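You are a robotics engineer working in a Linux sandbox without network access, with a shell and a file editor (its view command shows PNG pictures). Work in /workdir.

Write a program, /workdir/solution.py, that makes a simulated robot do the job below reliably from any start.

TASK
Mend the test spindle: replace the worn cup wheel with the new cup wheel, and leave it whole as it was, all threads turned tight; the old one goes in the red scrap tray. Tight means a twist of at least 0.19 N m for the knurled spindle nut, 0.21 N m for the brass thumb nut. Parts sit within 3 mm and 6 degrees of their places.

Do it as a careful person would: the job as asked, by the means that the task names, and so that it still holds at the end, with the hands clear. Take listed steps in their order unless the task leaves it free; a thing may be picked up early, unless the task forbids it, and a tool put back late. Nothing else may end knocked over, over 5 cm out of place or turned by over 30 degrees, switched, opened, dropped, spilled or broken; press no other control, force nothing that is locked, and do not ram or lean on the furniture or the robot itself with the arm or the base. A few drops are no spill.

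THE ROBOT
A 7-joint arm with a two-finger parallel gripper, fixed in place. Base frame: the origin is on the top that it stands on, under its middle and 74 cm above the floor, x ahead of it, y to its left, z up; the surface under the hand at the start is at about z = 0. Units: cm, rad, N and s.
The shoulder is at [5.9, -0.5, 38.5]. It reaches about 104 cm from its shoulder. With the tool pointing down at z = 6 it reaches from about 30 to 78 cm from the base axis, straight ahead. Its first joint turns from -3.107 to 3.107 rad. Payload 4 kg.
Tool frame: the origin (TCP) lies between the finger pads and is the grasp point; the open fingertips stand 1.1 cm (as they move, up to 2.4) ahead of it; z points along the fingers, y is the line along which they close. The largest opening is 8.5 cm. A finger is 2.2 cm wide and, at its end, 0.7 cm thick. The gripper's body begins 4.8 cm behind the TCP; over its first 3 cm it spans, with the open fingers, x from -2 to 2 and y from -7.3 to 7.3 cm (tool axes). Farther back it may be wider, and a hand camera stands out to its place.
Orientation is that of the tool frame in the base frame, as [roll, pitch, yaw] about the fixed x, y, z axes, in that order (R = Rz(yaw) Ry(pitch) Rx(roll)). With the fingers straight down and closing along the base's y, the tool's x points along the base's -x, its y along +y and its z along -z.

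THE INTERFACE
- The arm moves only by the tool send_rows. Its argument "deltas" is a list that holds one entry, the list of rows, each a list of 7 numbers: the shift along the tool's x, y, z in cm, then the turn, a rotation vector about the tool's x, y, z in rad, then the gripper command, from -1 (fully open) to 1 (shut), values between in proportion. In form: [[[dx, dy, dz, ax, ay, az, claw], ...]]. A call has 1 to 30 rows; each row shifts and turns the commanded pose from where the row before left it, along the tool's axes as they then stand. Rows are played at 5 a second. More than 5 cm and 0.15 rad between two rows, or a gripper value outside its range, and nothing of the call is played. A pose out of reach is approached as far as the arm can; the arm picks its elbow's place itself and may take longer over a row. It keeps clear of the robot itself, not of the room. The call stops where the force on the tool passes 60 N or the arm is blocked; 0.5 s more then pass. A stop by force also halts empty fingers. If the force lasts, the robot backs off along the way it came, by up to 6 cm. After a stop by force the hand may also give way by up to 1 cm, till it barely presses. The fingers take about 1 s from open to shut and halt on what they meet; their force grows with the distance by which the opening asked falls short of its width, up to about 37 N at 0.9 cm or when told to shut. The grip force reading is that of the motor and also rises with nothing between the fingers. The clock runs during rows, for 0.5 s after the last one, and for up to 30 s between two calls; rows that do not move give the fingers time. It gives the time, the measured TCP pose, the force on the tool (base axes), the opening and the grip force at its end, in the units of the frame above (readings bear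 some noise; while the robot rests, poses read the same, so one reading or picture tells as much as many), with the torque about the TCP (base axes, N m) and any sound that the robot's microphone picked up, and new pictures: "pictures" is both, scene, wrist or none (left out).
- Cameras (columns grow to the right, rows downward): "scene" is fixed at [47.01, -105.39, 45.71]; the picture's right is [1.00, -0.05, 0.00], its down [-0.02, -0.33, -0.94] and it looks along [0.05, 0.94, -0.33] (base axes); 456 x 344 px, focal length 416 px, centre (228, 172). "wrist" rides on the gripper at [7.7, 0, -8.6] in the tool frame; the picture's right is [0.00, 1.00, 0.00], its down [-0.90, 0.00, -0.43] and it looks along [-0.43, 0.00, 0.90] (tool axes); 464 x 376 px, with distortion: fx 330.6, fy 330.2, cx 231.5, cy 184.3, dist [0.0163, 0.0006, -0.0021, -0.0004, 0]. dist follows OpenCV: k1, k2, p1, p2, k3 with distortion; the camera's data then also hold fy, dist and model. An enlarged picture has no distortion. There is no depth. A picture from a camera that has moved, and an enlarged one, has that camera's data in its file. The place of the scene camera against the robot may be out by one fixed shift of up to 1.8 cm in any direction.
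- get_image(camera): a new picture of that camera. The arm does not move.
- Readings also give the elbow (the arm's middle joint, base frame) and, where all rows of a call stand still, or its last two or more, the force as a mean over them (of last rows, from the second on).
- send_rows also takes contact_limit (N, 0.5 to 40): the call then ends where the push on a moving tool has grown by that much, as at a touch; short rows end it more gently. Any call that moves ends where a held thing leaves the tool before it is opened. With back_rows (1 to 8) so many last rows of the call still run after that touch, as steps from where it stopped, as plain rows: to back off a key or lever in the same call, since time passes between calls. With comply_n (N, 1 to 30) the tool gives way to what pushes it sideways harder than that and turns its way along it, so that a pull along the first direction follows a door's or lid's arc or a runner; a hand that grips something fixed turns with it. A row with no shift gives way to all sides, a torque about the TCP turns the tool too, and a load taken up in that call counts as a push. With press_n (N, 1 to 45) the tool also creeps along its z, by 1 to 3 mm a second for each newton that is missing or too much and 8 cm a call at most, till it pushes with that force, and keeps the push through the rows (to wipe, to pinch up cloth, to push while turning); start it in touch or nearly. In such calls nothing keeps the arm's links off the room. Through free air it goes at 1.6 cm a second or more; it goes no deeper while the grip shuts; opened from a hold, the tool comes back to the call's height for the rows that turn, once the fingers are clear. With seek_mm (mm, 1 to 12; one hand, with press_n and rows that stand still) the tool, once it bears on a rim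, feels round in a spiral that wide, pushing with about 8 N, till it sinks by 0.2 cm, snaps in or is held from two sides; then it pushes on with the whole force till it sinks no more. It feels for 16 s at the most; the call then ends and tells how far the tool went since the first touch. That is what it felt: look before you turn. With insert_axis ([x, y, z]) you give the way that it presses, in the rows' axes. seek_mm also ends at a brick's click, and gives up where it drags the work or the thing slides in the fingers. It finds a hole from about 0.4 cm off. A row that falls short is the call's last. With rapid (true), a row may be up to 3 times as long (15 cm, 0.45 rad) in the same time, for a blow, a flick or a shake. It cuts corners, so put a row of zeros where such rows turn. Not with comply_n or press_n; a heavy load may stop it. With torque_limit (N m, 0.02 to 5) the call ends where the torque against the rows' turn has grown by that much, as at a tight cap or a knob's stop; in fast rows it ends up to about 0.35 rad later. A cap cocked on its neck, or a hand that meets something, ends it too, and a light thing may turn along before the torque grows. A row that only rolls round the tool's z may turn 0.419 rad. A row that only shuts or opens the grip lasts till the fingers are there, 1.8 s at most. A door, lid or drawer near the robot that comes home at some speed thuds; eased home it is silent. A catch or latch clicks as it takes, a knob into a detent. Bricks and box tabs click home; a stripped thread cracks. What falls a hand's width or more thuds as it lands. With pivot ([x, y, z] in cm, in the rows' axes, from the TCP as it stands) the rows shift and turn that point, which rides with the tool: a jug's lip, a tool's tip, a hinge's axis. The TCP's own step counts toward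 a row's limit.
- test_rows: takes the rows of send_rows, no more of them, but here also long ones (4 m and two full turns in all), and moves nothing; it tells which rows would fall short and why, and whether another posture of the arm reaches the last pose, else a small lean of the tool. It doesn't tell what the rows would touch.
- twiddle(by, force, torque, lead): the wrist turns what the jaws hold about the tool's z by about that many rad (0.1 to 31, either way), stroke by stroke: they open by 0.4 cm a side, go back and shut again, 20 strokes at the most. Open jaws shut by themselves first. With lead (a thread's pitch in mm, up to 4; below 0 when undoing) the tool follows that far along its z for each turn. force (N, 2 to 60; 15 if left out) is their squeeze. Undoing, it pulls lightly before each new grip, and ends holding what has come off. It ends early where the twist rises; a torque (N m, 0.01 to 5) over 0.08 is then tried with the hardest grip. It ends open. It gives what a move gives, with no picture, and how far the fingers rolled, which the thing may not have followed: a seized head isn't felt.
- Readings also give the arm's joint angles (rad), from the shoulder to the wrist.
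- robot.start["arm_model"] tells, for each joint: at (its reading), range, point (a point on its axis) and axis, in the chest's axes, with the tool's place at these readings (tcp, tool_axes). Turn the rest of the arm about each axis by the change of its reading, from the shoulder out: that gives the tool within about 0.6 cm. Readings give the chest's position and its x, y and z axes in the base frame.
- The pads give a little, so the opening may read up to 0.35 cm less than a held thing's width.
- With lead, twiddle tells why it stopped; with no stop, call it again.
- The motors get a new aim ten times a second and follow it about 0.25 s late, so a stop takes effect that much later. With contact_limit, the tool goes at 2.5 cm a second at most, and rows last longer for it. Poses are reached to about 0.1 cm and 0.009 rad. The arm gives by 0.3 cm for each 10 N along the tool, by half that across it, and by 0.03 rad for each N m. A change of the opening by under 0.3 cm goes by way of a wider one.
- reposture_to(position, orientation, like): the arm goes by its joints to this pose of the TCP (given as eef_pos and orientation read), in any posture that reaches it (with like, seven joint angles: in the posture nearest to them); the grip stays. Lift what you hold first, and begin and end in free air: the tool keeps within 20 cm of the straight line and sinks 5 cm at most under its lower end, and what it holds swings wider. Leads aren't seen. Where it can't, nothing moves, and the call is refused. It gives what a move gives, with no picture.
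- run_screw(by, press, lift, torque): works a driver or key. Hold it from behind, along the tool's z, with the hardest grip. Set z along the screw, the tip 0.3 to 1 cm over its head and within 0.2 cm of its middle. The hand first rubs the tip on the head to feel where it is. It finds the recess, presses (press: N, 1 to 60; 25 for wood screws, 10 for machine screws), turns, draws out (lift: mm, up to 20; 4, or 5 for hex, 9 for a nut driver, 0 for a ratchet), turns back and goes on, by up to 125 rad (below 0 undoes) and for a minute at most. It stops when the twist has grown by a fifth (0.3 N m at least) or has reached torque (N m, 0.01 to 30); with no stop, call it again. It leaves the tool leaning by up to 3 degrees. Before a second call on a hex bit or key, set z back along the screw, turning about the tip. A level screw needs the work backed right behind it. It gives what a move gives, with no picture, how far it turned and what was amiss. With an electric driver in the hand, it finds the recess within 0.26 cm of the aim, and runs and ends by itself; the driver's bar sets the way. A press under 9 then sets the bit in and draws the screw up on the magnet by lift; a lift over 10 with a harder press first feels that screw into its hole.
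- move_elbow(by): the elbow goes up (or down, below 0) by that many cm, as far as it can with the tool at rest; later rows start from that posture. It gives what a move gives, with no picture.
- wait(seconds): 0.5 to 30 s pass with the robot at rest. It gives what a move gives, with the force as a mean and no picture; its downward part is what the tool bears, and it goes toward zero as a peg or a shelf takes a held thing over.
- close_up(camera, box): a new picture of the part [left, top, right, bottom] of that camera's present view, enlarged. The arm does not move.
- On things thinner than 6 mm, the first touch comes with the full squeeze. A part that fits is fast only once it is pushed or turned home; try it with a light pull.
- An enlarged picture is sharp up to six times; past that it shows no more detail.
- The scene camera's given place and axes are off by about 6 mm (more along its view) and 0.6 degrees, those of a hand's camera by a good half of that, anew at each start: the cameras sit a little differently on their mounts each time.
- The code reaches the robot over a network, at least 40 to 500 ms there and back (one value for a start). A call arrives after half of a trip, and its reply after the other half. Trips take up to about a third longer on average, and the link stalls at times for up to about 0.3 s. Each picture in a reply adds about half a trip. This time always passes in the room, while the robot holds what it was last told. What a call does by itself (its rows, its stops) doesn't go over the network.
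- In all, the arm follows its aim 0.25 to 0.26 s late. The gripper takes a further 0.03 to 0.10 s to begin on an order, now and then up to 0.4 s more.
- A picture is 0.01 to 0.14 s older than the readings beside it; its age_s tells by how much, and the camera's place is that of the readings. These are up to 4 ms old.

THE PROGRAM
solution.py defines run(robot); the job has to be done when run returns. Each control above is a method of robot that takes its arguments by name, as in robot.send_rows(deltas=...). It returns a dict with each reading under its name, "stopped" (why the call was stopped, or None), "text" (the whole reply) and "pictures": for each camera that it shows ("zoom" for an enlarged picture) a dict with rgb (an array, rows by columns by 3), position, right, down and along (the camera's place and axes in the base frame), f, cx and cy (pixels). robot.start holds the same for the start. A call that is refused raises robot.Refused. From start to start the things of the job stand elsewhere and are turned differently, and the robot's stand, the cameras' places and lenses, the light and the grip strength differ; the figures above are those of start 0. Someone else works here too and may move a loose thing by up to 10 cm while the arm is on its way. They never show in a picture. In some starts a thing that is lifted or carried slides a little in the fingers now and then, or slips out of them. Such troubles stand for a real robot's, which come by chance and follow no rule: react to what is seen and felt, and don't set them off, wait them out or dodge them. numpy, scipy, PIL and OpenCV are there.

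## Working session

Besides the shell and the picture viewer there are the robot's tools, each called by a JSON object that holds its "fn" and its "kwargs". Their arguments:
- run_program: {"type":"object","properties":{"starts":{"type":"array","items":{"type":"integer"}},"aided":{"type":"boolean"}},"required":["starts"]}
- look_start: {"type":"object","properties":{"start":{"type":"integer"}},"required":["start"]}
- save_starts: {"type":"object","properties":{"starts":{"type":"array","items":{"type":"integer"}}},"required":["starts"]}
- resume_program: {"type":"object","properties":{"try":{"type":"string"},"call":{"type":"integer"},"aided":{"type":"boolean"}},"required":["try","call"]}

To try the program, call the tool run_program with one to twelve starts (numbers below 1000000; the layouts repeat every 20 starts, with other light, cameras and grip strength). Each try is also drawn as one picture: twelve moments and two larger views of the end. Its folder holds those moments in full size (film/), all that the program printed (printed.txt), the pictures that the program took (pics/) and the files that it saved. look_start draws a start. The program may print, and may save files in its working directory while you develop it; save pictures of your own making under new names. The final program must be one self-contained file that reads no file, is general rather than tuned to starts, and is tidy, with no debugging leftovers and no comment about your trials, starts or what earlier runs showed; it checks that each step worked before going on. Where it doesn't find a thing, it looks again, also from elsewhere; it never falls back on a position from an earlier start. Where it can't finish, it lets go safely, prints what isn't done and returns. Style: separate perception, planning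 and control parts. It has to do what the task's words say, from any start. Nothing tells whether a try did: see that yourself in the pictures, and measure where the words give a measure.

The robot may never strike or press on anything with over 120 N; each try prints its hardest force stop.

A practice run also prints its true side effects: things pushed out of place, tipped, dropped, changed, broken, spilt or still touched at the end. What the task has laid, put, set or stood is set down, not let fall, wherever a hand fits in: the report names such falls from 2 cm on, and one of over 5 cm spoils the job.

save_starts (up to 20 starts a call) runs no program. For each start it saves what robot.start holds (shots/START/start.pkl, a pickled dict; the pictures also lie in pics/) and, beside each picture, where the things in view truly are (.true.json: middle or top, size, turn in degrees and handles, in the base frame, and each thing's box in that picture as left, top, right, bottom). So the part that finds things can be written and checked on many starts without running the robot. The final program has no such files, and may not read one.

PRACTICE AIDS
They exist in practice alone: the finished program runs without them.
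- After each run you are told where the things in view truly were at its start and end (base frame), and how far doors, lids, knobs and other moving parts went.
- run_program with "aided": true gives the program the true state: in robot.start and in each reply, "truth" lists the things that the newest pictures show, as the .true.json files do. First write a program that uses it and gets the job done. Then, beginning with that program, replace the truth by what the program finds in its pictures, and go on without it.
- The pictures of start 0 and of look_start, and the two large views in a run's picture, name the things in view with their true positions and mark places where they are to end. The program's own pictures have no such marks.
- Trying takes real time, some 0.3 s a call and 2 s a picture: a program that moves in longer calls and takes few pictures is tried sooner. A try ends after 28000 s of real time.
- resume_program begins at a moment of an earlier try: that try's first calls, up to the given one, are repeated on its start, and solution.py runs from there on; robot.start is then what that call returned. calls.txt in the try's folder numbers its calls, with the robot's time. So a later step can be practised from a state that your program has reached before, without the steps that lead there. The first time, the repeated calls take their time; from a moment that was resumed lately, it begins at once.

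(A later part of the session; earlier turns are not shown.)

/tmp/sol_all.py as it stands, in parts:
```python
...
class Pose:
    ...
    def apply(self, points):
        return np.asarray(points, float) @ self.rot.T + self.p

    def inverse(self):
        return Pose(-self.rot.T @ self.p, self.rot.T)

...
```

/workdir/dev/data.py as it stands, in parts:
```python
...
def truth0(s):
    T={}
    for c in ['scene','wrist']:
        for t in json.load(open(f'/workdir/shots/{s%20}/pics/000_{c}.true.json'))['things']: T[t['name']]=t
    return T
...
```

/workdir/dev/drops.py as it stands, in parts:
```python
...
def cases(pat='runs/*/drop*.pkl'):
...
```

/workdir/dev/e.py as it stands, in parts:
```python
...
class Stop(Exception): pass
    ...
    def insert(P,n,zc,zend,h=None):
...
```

```bash
cd /workdir; cat src/40_arm.py src/50_hand.py
```

```text
# =============================================================================
# Control: the arm, and the skills built on it
# =============================================================================

class Setback(Exception):
    """Something went amiss that a new look and a new try may put right."""


class Arm:
    """Sends rows, and keeps track of the pose that the robot is aiming at."""

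    OPEN = 8.5

    def __init__(self, robot):
        self.robot, self.claw = robot, -1.0
        self._read(robot.start)
        self.aim = self.tool

    def _read(self, reply):
        self.tool = Pose(reply["eef_pos"], Rotation.from_euler("xyz", reply["orientation"]).as_matrix())
        self.force = np.array(reply.get("mean force", reply["force"]), float)
        self.twist, self.gap = reply["moment"][2], reply["finger_gap"]
        self.joints = np.array(reply["joint angles"])
        self.stopped = reply["stopped"] or ("out of reach" if "out of reach" in reply["text"] else None)
        trace("reply", reply)

    def play(self, steps, still=2, **limits):
        """Play steps (shift and turn, in the tool's axes), then stand still. False if a limit ended them."""
        steps = [*steps, *[np.zeros(6)] * still]
        for first in range(0, len(steps), 30):
            batch = steps[first:first + 30]
            self._read(self.robot.send_rows(deltas=[[[*map(float, step), self.claw] for step in batch]], **limits))
            if self.stopped:
                self.aim = self.tool
                return False
            for step in batch:
                self.aim = self.aim.nudged(step)
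        return True

    def follow(self, corners, stride=3.0, still=2, **limits):
        """Go through the poses in straight lines, stride cm to the row."""
        steps, aim = [], self.aim
        for corner in corners:
            off = aim.inverse() * corner
            count = int(max(np.linalg.norm(off.p) / stride, np.linalg.norm(rotvec_of(off.rot)) / 0.14)) + 1
            for left in range(count, 0, -1):
                off = aim.inverse() * corner
                steps.append(np.r_[np.round(off.p / left, 2),
                                   np.radians(np.round(np.degrees(rotvec_of(off.rot)) / left, 2))])
                aim = aim.nudged(steps[-1])
        return self.play(steps, still, **limits)

    def move(self, *corners, **limits):
        """A move through free air, after which the measured pose trims the aim."""
        if not self.follow(corners, **limits):
            raise Setback(f"a move ended early ({self.stopped})")
        off = self.aim.inverse() * self.tool
        self.aim = self.aim.nudged(0.4 * np.r_[off.p, rotvec_of(off.rot)])

    def probe(self, shift, limit, stride=0.12):
        """Go straight on until the push grows by limit N; True if something was met."""
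        start = self.aim
        if self.follow([start.shifted(shift)], stride, still=0, contact_limit=limit):
            return False
        self.aim = start.shifted(shift * ((self.tool.p - start.p) @ shift) / (shift @ shift))
        return True

    def roll(self, angle, sink=0.0, stride=0.35, **limits):
        """Turn about the tool's z, clockwise from above, going sink cm along it. False if a limit ended it."""
        count = int(abs(angle) / stride) + 1
        sinks = np.diff(np.round(np.linspace(0, sink, count + 1), 2))
        step = np.radians(np.round(np.degrees(angle / count), 2))
        return self.play([np.array([0, 0, dz, 0, 0, step]) for dz in sinks], **limits)

    def rest(self):
        """Stand still, and give the mean force on the tool."""
        self.play([], still=3)
        return self.force

    def seek(self):
        """Feel round for a hole under the held thing."""
        self.play([], still=3, press_n=8, seek_mm=4)
        self.aim = self.tool

    def set_gap(self, gap):
        claw = float(np.clip(1 - 2 * gap / self.OPEN, -1, 1))
        if claw != self.claw:
            self.claw = claw
            self.play([], still=2)

    def reposture(self, pose, like):
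        """Go to the pose in a posture like this one; False if the robot finds no way."""
        try:
            self._read(self.robot.reposture_to(position=pose.p.tolist(), like=like,
                                               orientation=Rotation.from_matrix(pose.rot).as_euler("xyz").tolist()))
        except self.robot.Refused:
            return False
        self.aim = self.tool if self.stopped else pose
        return not self.stopped



class Hand:
    """Skills: finding, taking, carrying, setting down, fitting and screwing parts."""

    STROKE = 4.2
    OVERLOOK = 36.0

    def __init__(self, robot):
        self.station, self.arm, self.reach = Station(), Arm(robot), Reach(robot.start)
        self.eyes, self.planner = Eyes(robot, self.arm, self.station), Planner(self.station, self.reach)
        self.part = self.held = None

    # ---- moving about

    @property
    def winding(self):
        return self.reach.polar(self.arm.aim, self.arm.joints[6])[3]

    def travel(self, pose):
        """Go up, across and down to a pose in free air; a held part is carried slowly, and stopped at a touch."""
        arm = self.arm
        route = self.planner.route(self.reach.arc(arm.aim, pose, self.winding), arm.gap, self.part, self.held)
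        if self.part:
            try:
                arm.move(*route, pose, contact_limit=8)
            finally:
                self.mind_grip()
        else:
            arm.move(route[0], *route)
            if np.linalg.norm(route[-1].p - pose.p) > 0.05:
                arm.move(pose, contact_limit=10)

    def overlook(self, point, z=OVERLOOK, roll=0.0):
        """Hold the open hand high over a point."""
        self.travel(self.reach.overlook(point, z, roll))
        self.arm.set_gap(Arm.OPEN)

    def back_off(self, distance):
        self.arm.follow([self.reach.drawn_in(self.arm.aim * Pose([0, 0, -distance]))], stride=1.5)

    # ---- finding

    def search(self, thing):
        """Look for a thing where it was, where the fixed camera shows it, and then all around."""
        def viewpoints():
            if thing.pose:
                yield thing.middle
            yield from self.eyes.hints(thing)
            centre, radius = (thing.middle, 20) if thing.pose else (self.station.frame.p, 30)
            yield from ring(radius, 0, 6, centre)[0]

        for point in viewpoints():
            self.overlook(point)
            view = self.eyes.look()
            self.planner.note_table(view)
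            if self.eyes.spot(thing, view):
                self.planner.note_under(thing)
                return
        raise Failure(f"the {thing.name} is nowhere to be seen")

    # ---- holding

    def mind_grip(self):
        """Follow the held part with the tool, and notice if it is gone."""
        part = self.part
        if part:
            part.pose = self.arm.tool * self.held
            if self.arm.gap < part.pinch.width - 0.6:
                self.part = None
                raise Setback(f"the {part.name} slipped out of the fingers")

    def check_grip(self):
        """See how the part lies in the fingers now."""
        self.mind_grip()
        if not self.eyes.confirm(self.part, leeway=(0.15, 0.15, 0.25, 0.02, 0.04, 0.05)):
            raise Setback(f"the {self.part.name} does not lie in the fingers as it should")
        self.held = self.arm.tool.inverse() * self.part.pose

    def close_on(self, part):
        self.arm.set_gap(0)
        if abs(self.arm.gap - part.pinch.width) > 0.45:
            self.arm.set_gap(part.opening)
            raise Setback(f"the fingers did not shut on the {part.name}")

    def take_hold(self, part):
        self.part, self.held = part, self.arm.tool.inverse() * part.pose
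        self.check_grip()

    def let_go(self):
        self.mind_grip()
        part, self.part = self.part, None
        self.arm.set_gap(part.opening)

    def reach_for(self, part, choose):
        """Bring the open fingers round the part; choose gives the grip from the part's newest pose."""
        arm = self.arm
        for _ in range(4):
            grip, before = choose(), part.pose
            self.travel(self.reach.drawn_in(grip * Pose([0, 0, -4.5])))
            arm.set_gap(part.opening)
            if not self.eyes.confirm(part):
                self.search(part)
                continue
            shift = part.middle - before.apply(part.shape.middle)
            if np.linalg.norm(shift) > 0.5:
                continue
            if not self.station.on_pin(part):
                grip = part.pose * before.inverse() * grip
            arm.move(grip * Pose([0, 0, -3.0]))
            if arm.probe(3.0 * grip.axis, 6, stride=0.5) and np.linalg.norm(arm.tool.p - grip.p) > 0.4:
                raise Setback(f"the fingers met something on their way to the {part.name}")
            return
        raise Setback(f"the {part.name} is not where it was seen")

    def pick(self, part, suits):
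        """Take the part, from its pin or wherever it lies; suits tells which holds will do for what follows."""
        def choose():
            grips = self.planner.grips(part)
            if not grips:
                raise Failure(f"the {part.name} is out of reach")
            return next((grip for grip in grips[:60] if suits(grip.inverse() * part.pose)), grips[0])

        if part.thread and self.station.on_pin(part):
            self.unscrew(part)
        else:
            self.reach_for(part, choose)
            self.close_on(part)
            self.take_hold(part)
        rise = part.pin_top + 0.6 - part.pose.p[2] if self.station.on_pin(part) else 1.0
        caught = self.arm.probe(UP * rise, 20, stride=0.45)
        self.mind_grip()
        if caught:
            raise Setback(f"the {part.name} caught as it was lifted")

    # ---- putting

    def lower(self, floor):
        """Let the held part sink until it stands at this height, or on whatever lies between."""
        part = self.part
        for _ in range(5):
            before = part.shape.lowest(part.pose)
            touched = self.arm.probe(UP * (floor - 0.8 - before), 2.5)
            self.mind_grip()
            if not touched:
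                break
            if not floor + 0.15 < part.shape.lowest(part.pose) < before - 0.05:
                return
        raise Setback(f"nothing bore the {part.name} where it was to stand")

    def set_down(self, tool):
        """Lower the held part until it stands, let go of it, and see where it is."""
        part = self.part
        floor = part.shape.lowest(tool * self.held)
        self.travel(tool.shifted(UP * 1.6))
        self.lower(floor)
        self.let_go()
        self.back_off(5.0)
        if not self.eyes.confirm(part):
            self.search(part)

    def park(self):
        """Stand the held part on a free place of the table."""
        part = self.part
        rots = [turn(UP * spin) @ part.pose.levelled().rot for spin in (0, 0.5, -0.5, 1, -1)]
        for spot in self.planner.free_spots(part):
            for tool in self.planner.placings(part, self.held, [Pose(spot, rot) for rot in rots]):
                return self.set_down(tool)
        raise Failure(f"there is no free place for the {part.name}")

    def slip_on(self, part):
        """Lower the held part over its pin, to its seat or to the start of its thread."""
        arm = self.arm
        goal = self.station.seat(part).shifted(UP * (part.thread.length if part.thread else 0))
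        above = UP * (part.pin_top + 0.5 - goal.p[2])
        tool = self.planner.placings(part, self.held, [goal])[0]
        goal = tool * self.held
        self.travel(tool.shifted(above + UP))
        for _ in range(3):
            self.check_grip()
            arm.move((goal * self.held.inverse()).shifted(above))
            arm.move((goal * self.held.inverse()).shifted(above - 0.15 * UP))
            free = arm.force
            for _ in range(6):
                self.mind_grip()
                arm.probe(UP * (goal.p[2] - 0.4 - part.pose.p[2]), 4)
                push = at(arm.rest() - free, 0)
                self.check_grip()
                if part.pose.p[2] < goal.p[2] + 0.25:
                    return
                if np.linalg.norm(push) > 0.7:
                    arm.follow([arm.aim.shifted(0.06 * push / np.linalg.norm(push) + 0.1 * UP)])
                else:
                    arm.seek()
            arm.probe(UP * max(part.pin_top + 1.0 - part.pose.p[2], 0.5), 20, stride=0.45)
        raise Setback(f"the {part.name} would not go over its pin")

    # ---- screwing

    def regrip(self, nut, way, z):
        """Open, wind the wrist back for a stroke that way, and shut on the nut, whose foot is at height z."""
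        arm = self.arm
        arm.set_gap(nut.opening)
        arm.roll(self.winding - way * self.STROKE / 2, stride=0.4, still=0)
        arm.move(Pose(at(self.station.seat(nut).p, z + nut.pinch.height + Planner.PAD), pointing_down(arm.aim.heading)))
        self.close_on(nut)

    def unscrew(self, nut):
        """Turn the nut back until a light pull lifts it."""
        arm, seat, thread = self.arm, self.station.seat(nut), nut.thread
        grip_height = nut.pinch.height + Planner.PAD
        self.reach_for(nut, lambda: Pose(at(seat.p, nut.pose.p[2] + grip_height),
                                         pointing_down(self.reach.bearing(seat.p))))
        z, lead = max(nut.pose.p[2], seat.p[2]), thread.pitch * self.STROKE / (2 * np.pi)
        for _ in range(16):
            self.regrip(nut, -1, z)
            arm.roll(-self.STROKE, -lead)
            z = min(z + lead, seat.p[2] + thread.length)
            if z > seat.p[2] + thread.length - thread.pitch and not arm.probe(0.6 * UP, 6, stride=0.1):
                nut.pose = Pose(arm.tool.p - UP * grip_height)
                self.take_hold(nut)
                return
        raise Setback(f"the {nut.name} did not come off")

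    def screw_on(self, nut):
        """Run the nut down its thread and turn it tight."""
        arm, seat, thread = self.arm, self.station.seat(nut), nut.thread
        z, lead = seat.p[2] + thread.length, thread.pitch * self.STROKE / (2 * np.pi)
        for stroke in range(16):
            self.regrip(nut, 1, z)
            if stroke < 2:
                arm.follow([arm.aim.shifted(-0.06 * UP)], still=0)
            if not arm.roll(self.STROKE, lead, stride=0.3, torque_limit=0.12) and self.tighten(thread.twist):
                arm.set_gap(nut.opening)
                nut.pose = seat
                return
            z = max(z - lead, seat.p[2] + lead)
        arm.set_gap(nut.opening)
        raise Setback(f"the {nut.name} did not come tight")

    def tighten(self, twist):
        """Turn on in small steps until the nut resists with well over this twist."""
        felt = [0.0]
        while len(felt) < 40 and self.winding > -2.6:
            self.arm.roll(0.025)
            felt.append(self.arm.twist)
            if np.mean(felt[-2:]) > twist + 0.1:
                return True
            if len(felt) > 10 and max(felt[-6:]) < 0.08:
                break
        return False
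```

```bash
cd /workdir; cat src/60_job.py; cat dev/build.py dev/ed.py dev/x_drop.py dev/drops.py
```

```text
# =============================================================================
# The job
# =============================================================================

class Job:
    """The steps of the repair; each checks its own result and is tried anew after a setback."""

    TRIES = 8

    def __init__(self, robot):
        self.hand = Hand(robot)
        self.station, self.eyes, self.planner = self.hand.station, self.hand.eyes, self.hand.planner

    def steps(self):
        station = self.station
        stack = [station.brass, station.hood, station.knurled, station.flange]
        return [("find the spindle", self.find_spindle),
                ("find the scrap tray", partial(self.hand.search, station.tray)),
                ("find the new cup wheel", partial(self.hand.search, station.new)),
                *[(f"take off the {part.name}", partial(self.take_off, part)) for part in stack],
                ("lay the worn cup wheel in the scrap tray", self.scrap),
                *[(f"fit the {part.name}", partial(self.fit, part)) for part in [station.new, *reversed(stack)]],
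                ("check the spindle and clear the hand", self.finish)]

    def attempt(self, step):
        for _ in range(self.TRIES):
            try:
                return step()
            except Setback as setback:
                print(f"Trying again: {setback}.")
                self.free_hand()
        raise Failure("it went amiss too often")

    def free_hand(self):
        """Set down whatever is held, and draw the fingers back."""
        hand = self.hand
        if hand.part and not self.station.on_pin(hand.part):
            with suppress(Setback, Failure):
                hand.park()
        if hand.part:
            hand.arm.probe(-UP * (hand.part.shape.lowest(hand.part.pose) + 1), 3, stride=0.3)
            with suppress(Setback):
                hand.let_go()
        hand.back_off(5.0)

    def find_spindle(self):
        """Find the spindle, then measure it and the hand camera against each other from several sides."""
        hand, eyes, station, reach = self.hand, self.eyes, self.station, self.hand.reach
        scene = eyes.scene()
        self.planner.note_table(scene)
        patches = sorted(scene.patches("yellow", 11.5), key=lambda patch: -patch[0])
        hints = [middle for area, middle in patches if area > 15 and 25 < reach.distance(middle) < 75]
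        eyes.marks.clear()
        for point in [*hints, *(reach.point(bearing, 52, 0) for bearing in (0, -0.5, 0.5, -1, 1))]:
            pose = reach.overlook(point, Hand.OVERLOOK)
            if hand.arm.reposture(pose, reach.posture(pose)):
                eyes.balance(self.planner.cells[::3, ::3][self.planner.bare[::3, ::3]])
                if eyes.spot_spindle():
                    break
        else:
            raise Failure("the spindle is nowhere to be seen")
        sights = [(station.hood, 1.5, 24, 1.7), (station.hood, 1.5, 27, 0), (station.hood, 1.0, 24, -1.7),
                  (station.brass, 0.5, 19, -1.6), (station.brass, 0.5, 21, 0), (station.brass, 0.5, 19, 1.6)]
        seen = 0
        for part, leeway, z, roll in sights:
            station.hood.pose = station.seat(station.hood)
            hand.overlook(station.seat(part).p, z, roll)
            seen += eyes.calibrate(part, leeway)
        if seen < len(sights) - 1:
            raise Setback("the spindle could not be measured")
        for part in (station.brass, station.hood, station.knurled, station.flange, station.worn):
            part.pose = station.seat(part)
        hand.overlook(station.frame.apply([0, -12, 0]))
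        self.planner.note_table(eyes.look())

    def take_off(self, part):
        self.hand.pick(part, lambda held: True)
        self.hand.park()

    def scrap(self):
        hand, station, planner = self.hand, self.station, self.planner
        worn, tray = station.worn, station.tray
        hand.pick(worn, lambda held: planner.placings(worn, held, planner.tray_goals()))
        for _ in range(2):
            placings = planner.placings(worn, hand.held, planner.tray_goals())
            if not placings:
                raise Setback("the scrap tray is out of reach with this grip")
            before = tray.pose.p
            hand.travel(placings[0].shifted(UP * (Tray.height + 1.2)))
            if not self.eyes.confirm(tray, 1.0, Eyes.LEVEL):
                hand.park()
                hand.search(tray)
                raise Setback("the scrap tray was not where it had been seen")
            if flat_distance(tray.pose.p, before) < 0.4:
                break
        hand.lower(Tray.FLOOR)
        hand.let_go()
        hand.back_off(5.0)
        if not self.eyes.confirm(worn):
            hand.search(worn)
        if not station.in_tray(worn):
            raise Setback("the worn cup wheel does not lie in the tray")

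    def fit(self, part):
        hand, station = self.hand, self.station

        def suits(held):
            return held.tilt > np.pi - 0.5 and self.planner.placings(part, held, [station.seat(part)])

        hand.pick(part, suits)
        if not suits(hand.held):
            raise Setback(f"the {part.name} needs a squarer grip")
        hand.slip_on(part)
        hand.let_go()
        if part.thread:
            hand.screw_on(part)
        hand.back_off(5.0)
        if not (self.eyes.confirm(part) and station.seated(part)):
            raise Setback(f"the {part.name} is not on its seat")

    def finish(self):
        station = self.station
        self.hand.overlook(station.frame.p, 26)
        for part in (station.hood, station.brass):
            if not (self.eyes.confirm(part) and station.seated(part)):
                raise Failure(f"the {part.name} does not seem to be on its seat")
        self.hand.overlook(station.frame.p)


def run(robot):
    job = Job(robot)
    steps = job.steps()
    for done, (_, step) in enumerate(steps):
        try:
            trace("step", steps[done][0])
            job.attempt(step)
        except (Failure, robot.Refused) as reason:
            with suppress(Failure, robot.Refused):
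                job.free_hand()
            print(f"Stopped: {reason}. Not done: {'; '.join(name for name, _ in steps[done:])}.")
            return
    print("Done: the new cup wheel is fitted, both nuts are tight, and the worn wheel lies in the scrap tray.")
import sys,glob,re
src=''.join(open(f).read() for f in sorted(glob.glob('/workdir/src/*.py')))
if 'final' in sys.argv: src=re.sub(r'(?m)^ *trace\(.*\n','',src)
else:
    src+=open('/workdir/dev/tail.py').read()
    for f in sys.argv[1:]: src+=open(f).read()
    src+='\n\n_run = run\n\n\ndef run(robot):\n    try:\n        _run(robot)\n    except Exception:\n        import traceback\n        print(traceback.format_exc())\n    print(" " * 3000)\n'
open('/workdir/solution.py','w').write(src); compile(src,'s','exec'); print(len(src.split('\n')),'lines')
import glob
def sub(a,b,n=1):
    hits=[f for f in sorted(glob.glob('/workdir/src/*.py')) if a in open(f).read()]
    total=sum(open(f).read().count(a) for f in hits)
    assert total==n or (n==0 and total), (total,a[:80])
    for f in hits:
        s=open(f).read(); open(f,'w').write(s.replace(a,b))
def between(a,b,new):
    hits=[f for f in sorted(glob.glob('/workdir/src/*.py')) if a in open(f).read()]; assert len(hits)==1,(hits,a)
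    s=open(hits[0]).read(); assert s.count(a)==1,a; i=s.index(a); j=s.index(b,i+1) if b else len(s); open(hits[0],'w').write(s[:i]+new+s[j:])


# ---- development only: let parts fall during carries, and photograph how they land
_rng = np.random.default_rng()
_travel = Hand.travel
_dropped = set()
CHANCE = {"brass thumb nut": 0.45, "wheel hood": 0.6, "knurled spindle nut": 0.7, "wheel flange": 0.8, "worn cup wheel": 1, "new cup wheel": 1}


def _drop_travel(self, pose):
    part, arm = self.part, self.arm
    key = part and (part.name, flat_distance(part.pose.p, self.station.seat(part).p) < 1)
    if not part or key in _dropped or flat_distance(pose.p, arm.aim.p) < 5:
        return _travel(self, pose)
    _dropped.add(key)
    if _rng.random() > CHANCE[part.name]:
        return _travel(self, pose)
    route = self.planner.route(self.reach.arc(arm.aim, pose, self.winding), arm.gap, self.part, self.held)
    high = [k for k, p in enumerate(route) if part.shape.lowest(p * self.held) > 5] or [0]
    k = int(_rng.choice(high)); nxt = route[min(k + 1, len(route) - 1)]
    arm.follow(route[:k + 1] + [route[k].shifted(_rng.random() * (nxt.p - route[k].p))], stride=1.5)
    self.mind_grip()
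    print("## DROP", part.name, "local", self.station.frame.inverse().apply(part.pose.p))
    arm.set_gap(part.pinch.width + 0.5)
    arm.set_gap(0)
    _after(self, part)
    self.mind_grip()
    return _travel(self, pose)


def _after(self, part):
    pass


Hand.travel = _drop_travel
import pickle,sys,time
sys.path.insert(0,'/workdir/dev')
from data import *
load(globals())
def cases(pat='runs/*/drop*.pkl'):
    for f in sorted(glob.glob('/workdir/'+pat)):
        d=pickle.load(open(f,'rb')); st=Station(); st.frame=Pose(*d['frame'])
        for t in st.things:
            if t.name in d['poses']: t.pose=Pose(*d['poses'][t.name])
        part=[t for t in st.things if t.name==d['name']][0]
        if d['truth']['centre'][2]<0: continue
        views=[View(p,d['table'],d['mount'],Pose(tp,tr),g) for p,tp,tr,g in d['shots']]
        yield f[14:],d,st,part,views
```

```bash
cd /workdir; cat dev/tail.py dev/data.py dev/x_shoot.py dev/m.py; ls runs | tail -30; ls dev; nproc; free -g
```

```text
def trace(kind, *what):
    import sys, time
    np.set_printoptions(suppress=True, precision=2, linewidth=200)
    f = sys._getframe(1); names = []
    while f and len(names) < 6:
        names.append(f.f_code.co_name); f = f.f_back
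    where = "<".join(n for n in names if n not in ("_read", "play", "follow", "attempt", "run", "<module>"))[:44]
    if kind == "reply":
        r = what[0]
        known = ('clock', 'eef_pos', 'orientation', 'force', 'moment', 'finger_gap', 'grip_force', 'joint angles', 'elbow', 'chest', 'joints allow', 'mean force')
        ex = [l[:200] for l in r['text'].split('\n') if not l.startswith(known)]
        print(r['clock'], where, r['eef_pos'], r['orientation'], 'F', r.get('mean force', r['force']), 'M', r['moment'][2], 'gap', r['finger_gap'], 'q', r['joint angles'][2], r['joint angles'][6], *ex)
    elif isinstance(what[-1], Sighting):
        s = what[-1]
        print('  #', kind, where, *what[:-1], round(s.score, 2), s.pose.p, 'tilt', round(np.degrees(s.pose.tilt), 1), 'head', round(np.degrees(s.pose.heading), 1))
    else:
        print('##', kind, *what)
import json,glob,re,os,numpy as np,cv2
from PIL import Image
np.set_printoptions(suppress=True,linewidth=200,precision=3)
def pic(f):
    d=json.load(open(f[:-4]+'.json')); d['rgb']=np.array(Image.open(f).convert('RGB')); return d
def pics(D): return sorted(glob.glob(D+'/pics/*.png'),key=lambda f:(int(os.path.basename(f).split('_')[0]),f))
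def overlay(view,items,sc=1.0,gamma=0.7,txt=''):
    im=(255*(view.rgb/255)**gamma); im[view.clear==0]=im[view.clear==0]*0.8+[0,0,40]
    im=cv2.resize(im.clip(0,255).astype(np.uint8),None,fx=sc,fy=sc,interpolation=cv2.INTER_CUBIC if sc>=1 else cv2.INTER_AREA)
    for sh,po in items:
        for u in view.trace(sh,po)[1]:
            v=np.round((u+.5)*sc-.5).astype(int); im[max(v[1],0):v[1]+1+(sc>1.4),max(v[0],0):v[0]+1+(sc>1.4)]=(255,0,255)
    cv2.putText(im,txt,(3,12),0,0.4,(0,255,0),1)
    return im
def sheet(ims,cols,out='dev/a.png'):
    H=max(i.shape[0] for i in ims);W=max(i.shape[1] for i in ims); rows=(len(ims)+cols-1)//cols
    M=np.zeros((rows*H,cols*W,3),np.uint8)
    for k,i in enumerate(ims): M[k//cols*H:k//cols*H+i.shape[0],k%cols*W:k%cols*W+i.shape[1]]=i
    Image.fromarray(M).save(out)
def load(g):
    src=''.join(open(f).read() for f in sorted(glob.glob('/workdir/src/*.py')))
    src+=open('/workdir/dev/tail.py').read()
    open('/tmp/sol_all.py','w').write(src); exec(compile(src,'/tmp/sol_all.py','exec'),g)
def truth0(s):
    T={}
    for c in ['scene','wrist']:
        for t in json.load(open(f'/workdir/shots/{s%20}/pics/000_{c}.true.json'))['things']: T[t['name']]=t
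    return T
def frames(D,g):
    """pictures of an aided1 run, with tool pose, gap, in-hand label and section"""
    from scipy.spatial.transform import Rotation as Rot
    Pose=g['Pose']; reads=[]; sec=''
    for l in open(D+'/printed.txt'):
        m=re.search(r' [\d.]+ (\[[^]]*\]) (\[[^]]*\]) F .* gap (\S+)',l)
        if m: reads.append(dict(p=np.array(eval(m[1])),R=Rot.from_euler('xyz',eval(m[2])).as_matrix(),gap=float(m[3]),sec=sec,held=None))
        elif l.startswith('## INHAND'):
            m=re.match(r'## INHAND (\w+) \[(.*?)\] tilt (\d+)',l); reads[-1]['held']=(m[1],np.array(m[2].split(),float),int(m[3]))
        elif re.match('## (SURVEY|UNDO|HOOD|FLANGE|WORN|NEW|KNURLED|BRASS)',l): sec=l[3:].strip()
    out=[];k=0;C=None
    for f in pics(D):
        if 'scene' in f: continue
        d=json.load(open(f[:-4]+'.json')); cam=Pose(d['position'],np.c_[d['right'],d['down'],d['along']])
        if C is None: C=Pose(reads[0]['p'],reads[0]['R']).inverse()*cam
        t=cam*C.inverse()
        ok=lambda r:np.linalg.norm(r['p']-t.p)<0.16 and np.abs(r['R']-t.rot).max()<0.01
        j=k
        while j<len(reads) and not ok(reads[j]): j+=1
        if j==len(reads): continue
        if out and j==k and out[-1]['held'] is None and j+1<len(reads) and reads[j+1]['held'] and ok(reads[j+1]): j+=1
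        elif not(reads[j]['sec'].endswith('ON') and 'zoom' in f and reads[j]['gap']>4.3):
            i=j
            while i<len(reads) and ok(reads[i]):
                if reads[i]['held'] and i>k: j=i;break
                i+=1
        k=j; out.append(dict(reads[j],f=f,tool=t,C=C))
    return out


def _after(self, part):
    import pickle
    robot, arm = self.arm.robot, self.arm
    if arm.gap > 0.5:
        print("## still held"); return
    self.part = None
    self.back_off(5)
    def true():
        for cam in ("wrist", "scene"):
            for t in robot.get_image(camera=cam)["truth"]:
                if t["name"] == part.name: return t
    self.overlook(part.middle)
    t = true()
    print("## LANDED", t)
    if t is None: raise Failure("lost")
    mid = np.array([v for k, v in t.items() if k.startswith("centre")][0], float)
    print("## local", self.station.frame.inverse().apply(mid))
    shots = []
    class Spy:
        def get_image(s, **k):
            r = robot.get_image(**k); shots.append((r["pictures"]["wrist"], arm.tool.p, arm.tool.rot, arm.gap)); return r
        def close_up(s, **k):
            r = robot.close_up(**k); shots.append((r["pictures"]["zoom"], arm.tool.p, arm.tool.rot, arm.gap)); return r
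    self.eyes.robot = Spy()
    self.eyes.look(); self.eyes.look(mid, 1.3 * part.shape.radius + 1)
    for roll in (1.3, -1.3):
        self.overlook(mid, 27, roll)
        self.eyes.look(); self.eyes.look(mid, 1.3 * part.shape.radius + 4)
    self.eyes.robot = robot
    pickle.dump(dict(name=part.name, truth=t, shots=shots, mount=self.eyes.mount, table=self.eyes.table, bare=self.planner.bare, frame=(self.station.frame.p, self.station.frame.rot),
                     poses={x.name: (x.pose.p, x.pose.rot) for x in self.station.things}), open(f"drop{len(_dropped)}.pkl", "wb"))
    self.overlook(mid)
    if abs(mid[2] - part.shape.height / 2) > 0.3 and flat_distance(mid, self.station.seat(part).p) > 0.5 or not self.eyes.spot(part, self.eyes.look()):
        raise Failure("not upright")
    raise Setback("dropped")
import sys,numpy as np,cv2,os
from PIL import Image
# usage: m.py out cols scale files...
out,cols,sc=sys.argv[1],int(sys.argv[2]),float(sys.argv[3])
ims=[]
for f in sys.argv[4:]:
    im=np.array(Image.open(f).convert('RGB')); im=cv2.resize(im,None,fx=sc,fy=sc,interpolation=cv2.INTER_CUBIC if sc>1 else cv2.INTER_AREA)
    cv2.putText(im,os.path.basename(f)[:-4],(3,12),0,0.45,(255,255,0),1); ims.append(im)
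H=max(i.shape[0] for i in ims);W=max(i.shape[1] for i in ims)
rows=(len(ims)+cols-1)//cols
M=np.zeros((rows*H,cols*W,3),np.uint8)
for k,i in enumerate(ims): M[k//cols*H:k//cols*H+i.shape[0],k%cols*W:k%cols*W+i.shape[1]]=i
Image.fromarray(M).save(out)
013_start33
014_start22
014_start23
014_start24
014_start25
014_start26
014_start27
014_start28
014_start29
014_start30
014_start31
014_start32
014_start34
015_start1
016_start0
016_start10
016_start11
016_start12
016_start14
016_start15
016_start2
016_start3
016_start4
016_start5
016_start7
016_start8
017_start0
017_start14
017_start3
018_start3
a.png
aided1.py
b.png
build.py
data.py
drops.py
e.py
ed.py
lib0.py
m.py
mont.py
mounts.pkl
p.sh
s1.py
scene0.png
scene1.png
src_v1
t1.py
t10.py
t11.py
t12.py
t2.py
t3.py
t4.py
t5.py
t6.py
t7.py
t8.py
t9.py
tab.py
tail.py
wrist0.png
wrist1.png
x_drop.py
x_elbow.py
x_hand.py
x_hood.py
x_shoot.py
2
               total        used        free      shared  buff/cache   available
Mem:               3           0           3           0           0           3
Swap:              0           0           0
```

View /workdir/start0/pics/000_scene.png

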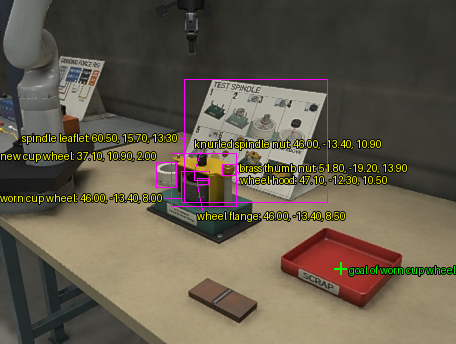

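```bash
cd /workdir; python - <<'E'
import sys; sys.path.insert(0,'dev')
from data import *
for s in range(20):
    T=truth0(s)
    def c(n):
        t=T.get(n)
        if not t: return None
        return [v for k,v in t.items() if k.startswith('centre') or k.startswith('middle')][0][:2]
    w=np.array(c('knurled spindle nut') or c('worn cup wheel')); b=c('brass thumb nut')
    h=np.degrees(np.arctan2(*(np.array(b)-w)[::-1])) if b else None
    print(s,'spindle',w,'head',None if h is None else round(h),'new',c('new cup wheel'),[ (n,c(n)) for n in T if 'tray' in n or 'leaflet' in n], [n for n in T if not any(k in n for k in ('tray','leaflet','wheel','nut'))])
E
grep -E "^## step|Trying" runs/014_start22/printed.txt | head -20; tail -5 runs/014_start22/printed.txt | cut -c1-200
```

```text
0 spindle [ 46.  -13.4] head -45 new [37.1, 10.9] [('spindle leaflet', [60.5, 15.7])] ['scrap']
1 spindle [ 48.  -23.1] head 180 new [73.6, -25.6] [] ['scrap']
2 spindle [48.  26.9] head 180 new [75.2, 31.2] [('red scrap tray', [12.0, 25.4])] ['scrap', 'welded test plate']
3 spindle [ 48.  -23.1] head 180 new [78.1, -17.9] [('spindle leaflet', [37.1, -56.1])] ['scrap']
4 spindle [48.  26.9] head 180 new [72.8, 22.0] [('red scrap tray', [12.0, 25.4])] ['scrap', 'welded test plate']
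5 spindle [ 53.  -23.1] head 180 new [73.4, -34.2] [('spindle leaflet', [42.9, -58.1]), ('red scrap tray', [17.0, -24.6])] ['scrap']
6 spindle [ 48.  -23.1] head 180 new [79.2, -21.7] [('spindle leaflet', [34.3, -58.3])] ['scrap']
7 spindle [48.  26.9] head 180 new [72.0, 24.8] [('red scrap tray', [12.0, 25.4]), ('spindle leaflet', [39.8, -0.7])] ['scrap', 'welded test plate']
8 spindle [39.  -6.3] head -45 new [20.6, 28.9] [('spindle leaflet', [69.7, 14.4])] ['scrap']
9 spindle [ 48.  -23.1] head 180 new [71.3, -18.1] [] ['scrap', 'welded test plate']
10 spindle [ 53.  -23.1] head 180 new [78.1, -25.3] [] ['scrap']
11 spindle [53.  21.9] head 180 new [81.4, 18.4] [] ['scrap']
12 spindle [42.  23.1] head 0 new [19.8, 24.9] [] ['scrap']
13 spindle [ 48.  -23.1] head 180 new [86.4, -18.1] [('spindle leaflet', [39.3, -49.2])] ['scrap']
14 spindle [48.7 10.7] head 45 new [36.4, -5.5] [] ['scrap']
15 spindle [48.  26.9] head 180 new [74.4, 20.3] [('spindle leaflet', [39.0, -1.3])] ['scrap']
16 spindle [ 48.  -23.1] head 180 new [71.8, -34.5] [('spindle leaflet', [41.9, -48.2])] ['scrap']
17 spindle [39.  -6.3] head -45 new [13.6, 28.1] [('red scrap tray', [65.5, -30.7])] ['scrap', 'welded test plate']
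18 spindle [ 46.  -13.4] head -45 new [31.3, 20.4] [('spindle leaflet', [68.5, 6.3])] ['scrap', 'welded test plate']
19 spindle [ 48.  -23.1] head 180 new [73.5, -25.9] [('spindle leaflet', [56.1, -52.7])] ['scrap']
## step find the spindle
## step find the scrap tray
## step find the new cup wheel
## step take off the brass thumb nut
## step take off the wheel hood
## step take off the knurled spindle nut
## step take off the wheel flange
## step lay the worn cup wheel in the scrap tray
## step fit the new cup wheel
## step fit the wheel flange
## step fit the knurled spindle nut
## step fit the wheel hood
## step fit the brass thumb nut
## step check the spindle and clear the hand
  # confirm confirm<finish brass thumb nut 0.93 [39.83 26.88 13.09] tilt 0.5 head -179.8
952.1 move<travel<overlook [48.16, 26.85, 36.11] [-3.138, 0.0, 0.574] F [0.22, 0.2, 0.65] M -0.02 gap 8.45 q -0.682 -0.278
954.9 reposture<overlook<finish [47.97, 26.87, 36.04] [-3.142, 0.002, 0.567] F [0.0, -0.2, 1.0] M 0.02 gap 8.45 q 0.033 0.014
Done: the new cup wheel is fitted, both nuts are tight, and the worn wheel lies in the scrap tray.
                                                                                                                                                                                                        
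```

```bash
cd /workdir; python - <<'E'
import sys; sys.path.insert(0,'dev')
from drops import *
for f,d,st,part,views in cases():
    t=d['truth']; print(f,d['name'],t['centre'],{k:v for k,v in t.items() if 'tilt' in k or 'turn' in k},'local',st.frame.inverse().apply(t['centre']))
E
ls runs/014_start27; python dev/m.py dev/a.png 3 1.0 runs/018_start3/pics/*zoom*.png 2>/dev/null; ls runs/018_start3/pics
```

```text
016_start10/drop3.pkl knurled spindle nut [43.8, -4.5, 1.1] {'tilt': 180} local [  9.141 -18.608   1.1  ]
016_start11/drop1.pkl brass thumb nut [38.4, 22.4, 0.9] {'tilt': 0} local [14.59  -0.504  0.9  ]
016_start12/drop1.pkl brass thumb nut [60.8, 21.7, 0.9] {'tilt': 180} local [18.823 -1.439  0.9  ]
016_start12/drop4.pkl wheel flange [57.6, 17.5, 1.3] {'tilt': 0} local [15.622 -5.638  1.3  ]
016_start12/drop5.pkl wheel flange [58.3, 16.9, 1.3] {'tilt': 0} local [16.321 -6.238  1.3  ]
016_start12/drop6.pkl worn cup wheel [57.7, 26.4, 2.7] {'tilt': 8} local [15.725  3.262  2.7  ]
016_start2/drop1.pkl brass thumb nut [35.8, 27.4, 1.7] {'tilt': 0} local [12.244 -0.514  1.7  ]
016_start3/drop4.pkl wheel flange [57.3, -16.6, 6.3] {'tilt': 0} local [-9.325 -6.474  6.3  ]
016_start4/drop1.pkl brass thumb nut [21.5, 27.7, 0.9] {'tilt': 0} local [26.54 -0.85  0.9 ]
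016_start4/drop3.pkl knurled spindle nut [41.5, 40.7, 1.8] {'tilt': 90} local [  6.502 -13.791   1.8  ]
016_start7/drop1.pkl brass thumb nut [29.7, 26.5, 0.9] {'tilt': 180} local [18.309  0.367  0.9  ]
016_start8/drop3.pkl knurled spindle nut [42.9, -16.4, 6.1] {'tilt': 0} local [ 9.898 -4.341  6.1  ]
calls.txt
film
film.png
pics
printed.txt
solution.py
000_scene.json
000_scene.png
000_wrist.json
000_wrist.png
001_scene.json
001_scene.png
004_wrist.json
004_wrist.png
005_wrist.json
005_wrist.png
008_wrist.json
008_wrist.png
010_wrist.json
010_wrist.png
013_wrist.json
013_wrist.png
015_zoom.json
015_zoom.png
018_zoom.json
018_zoom.png
020_zoom.json
020_zoom.png
023_wrist.json
023_wrist.png
024_scene.json
024_scene.png
028_zoom.json
028_zoom.png
030_zoom.json
030_zoom.png
```

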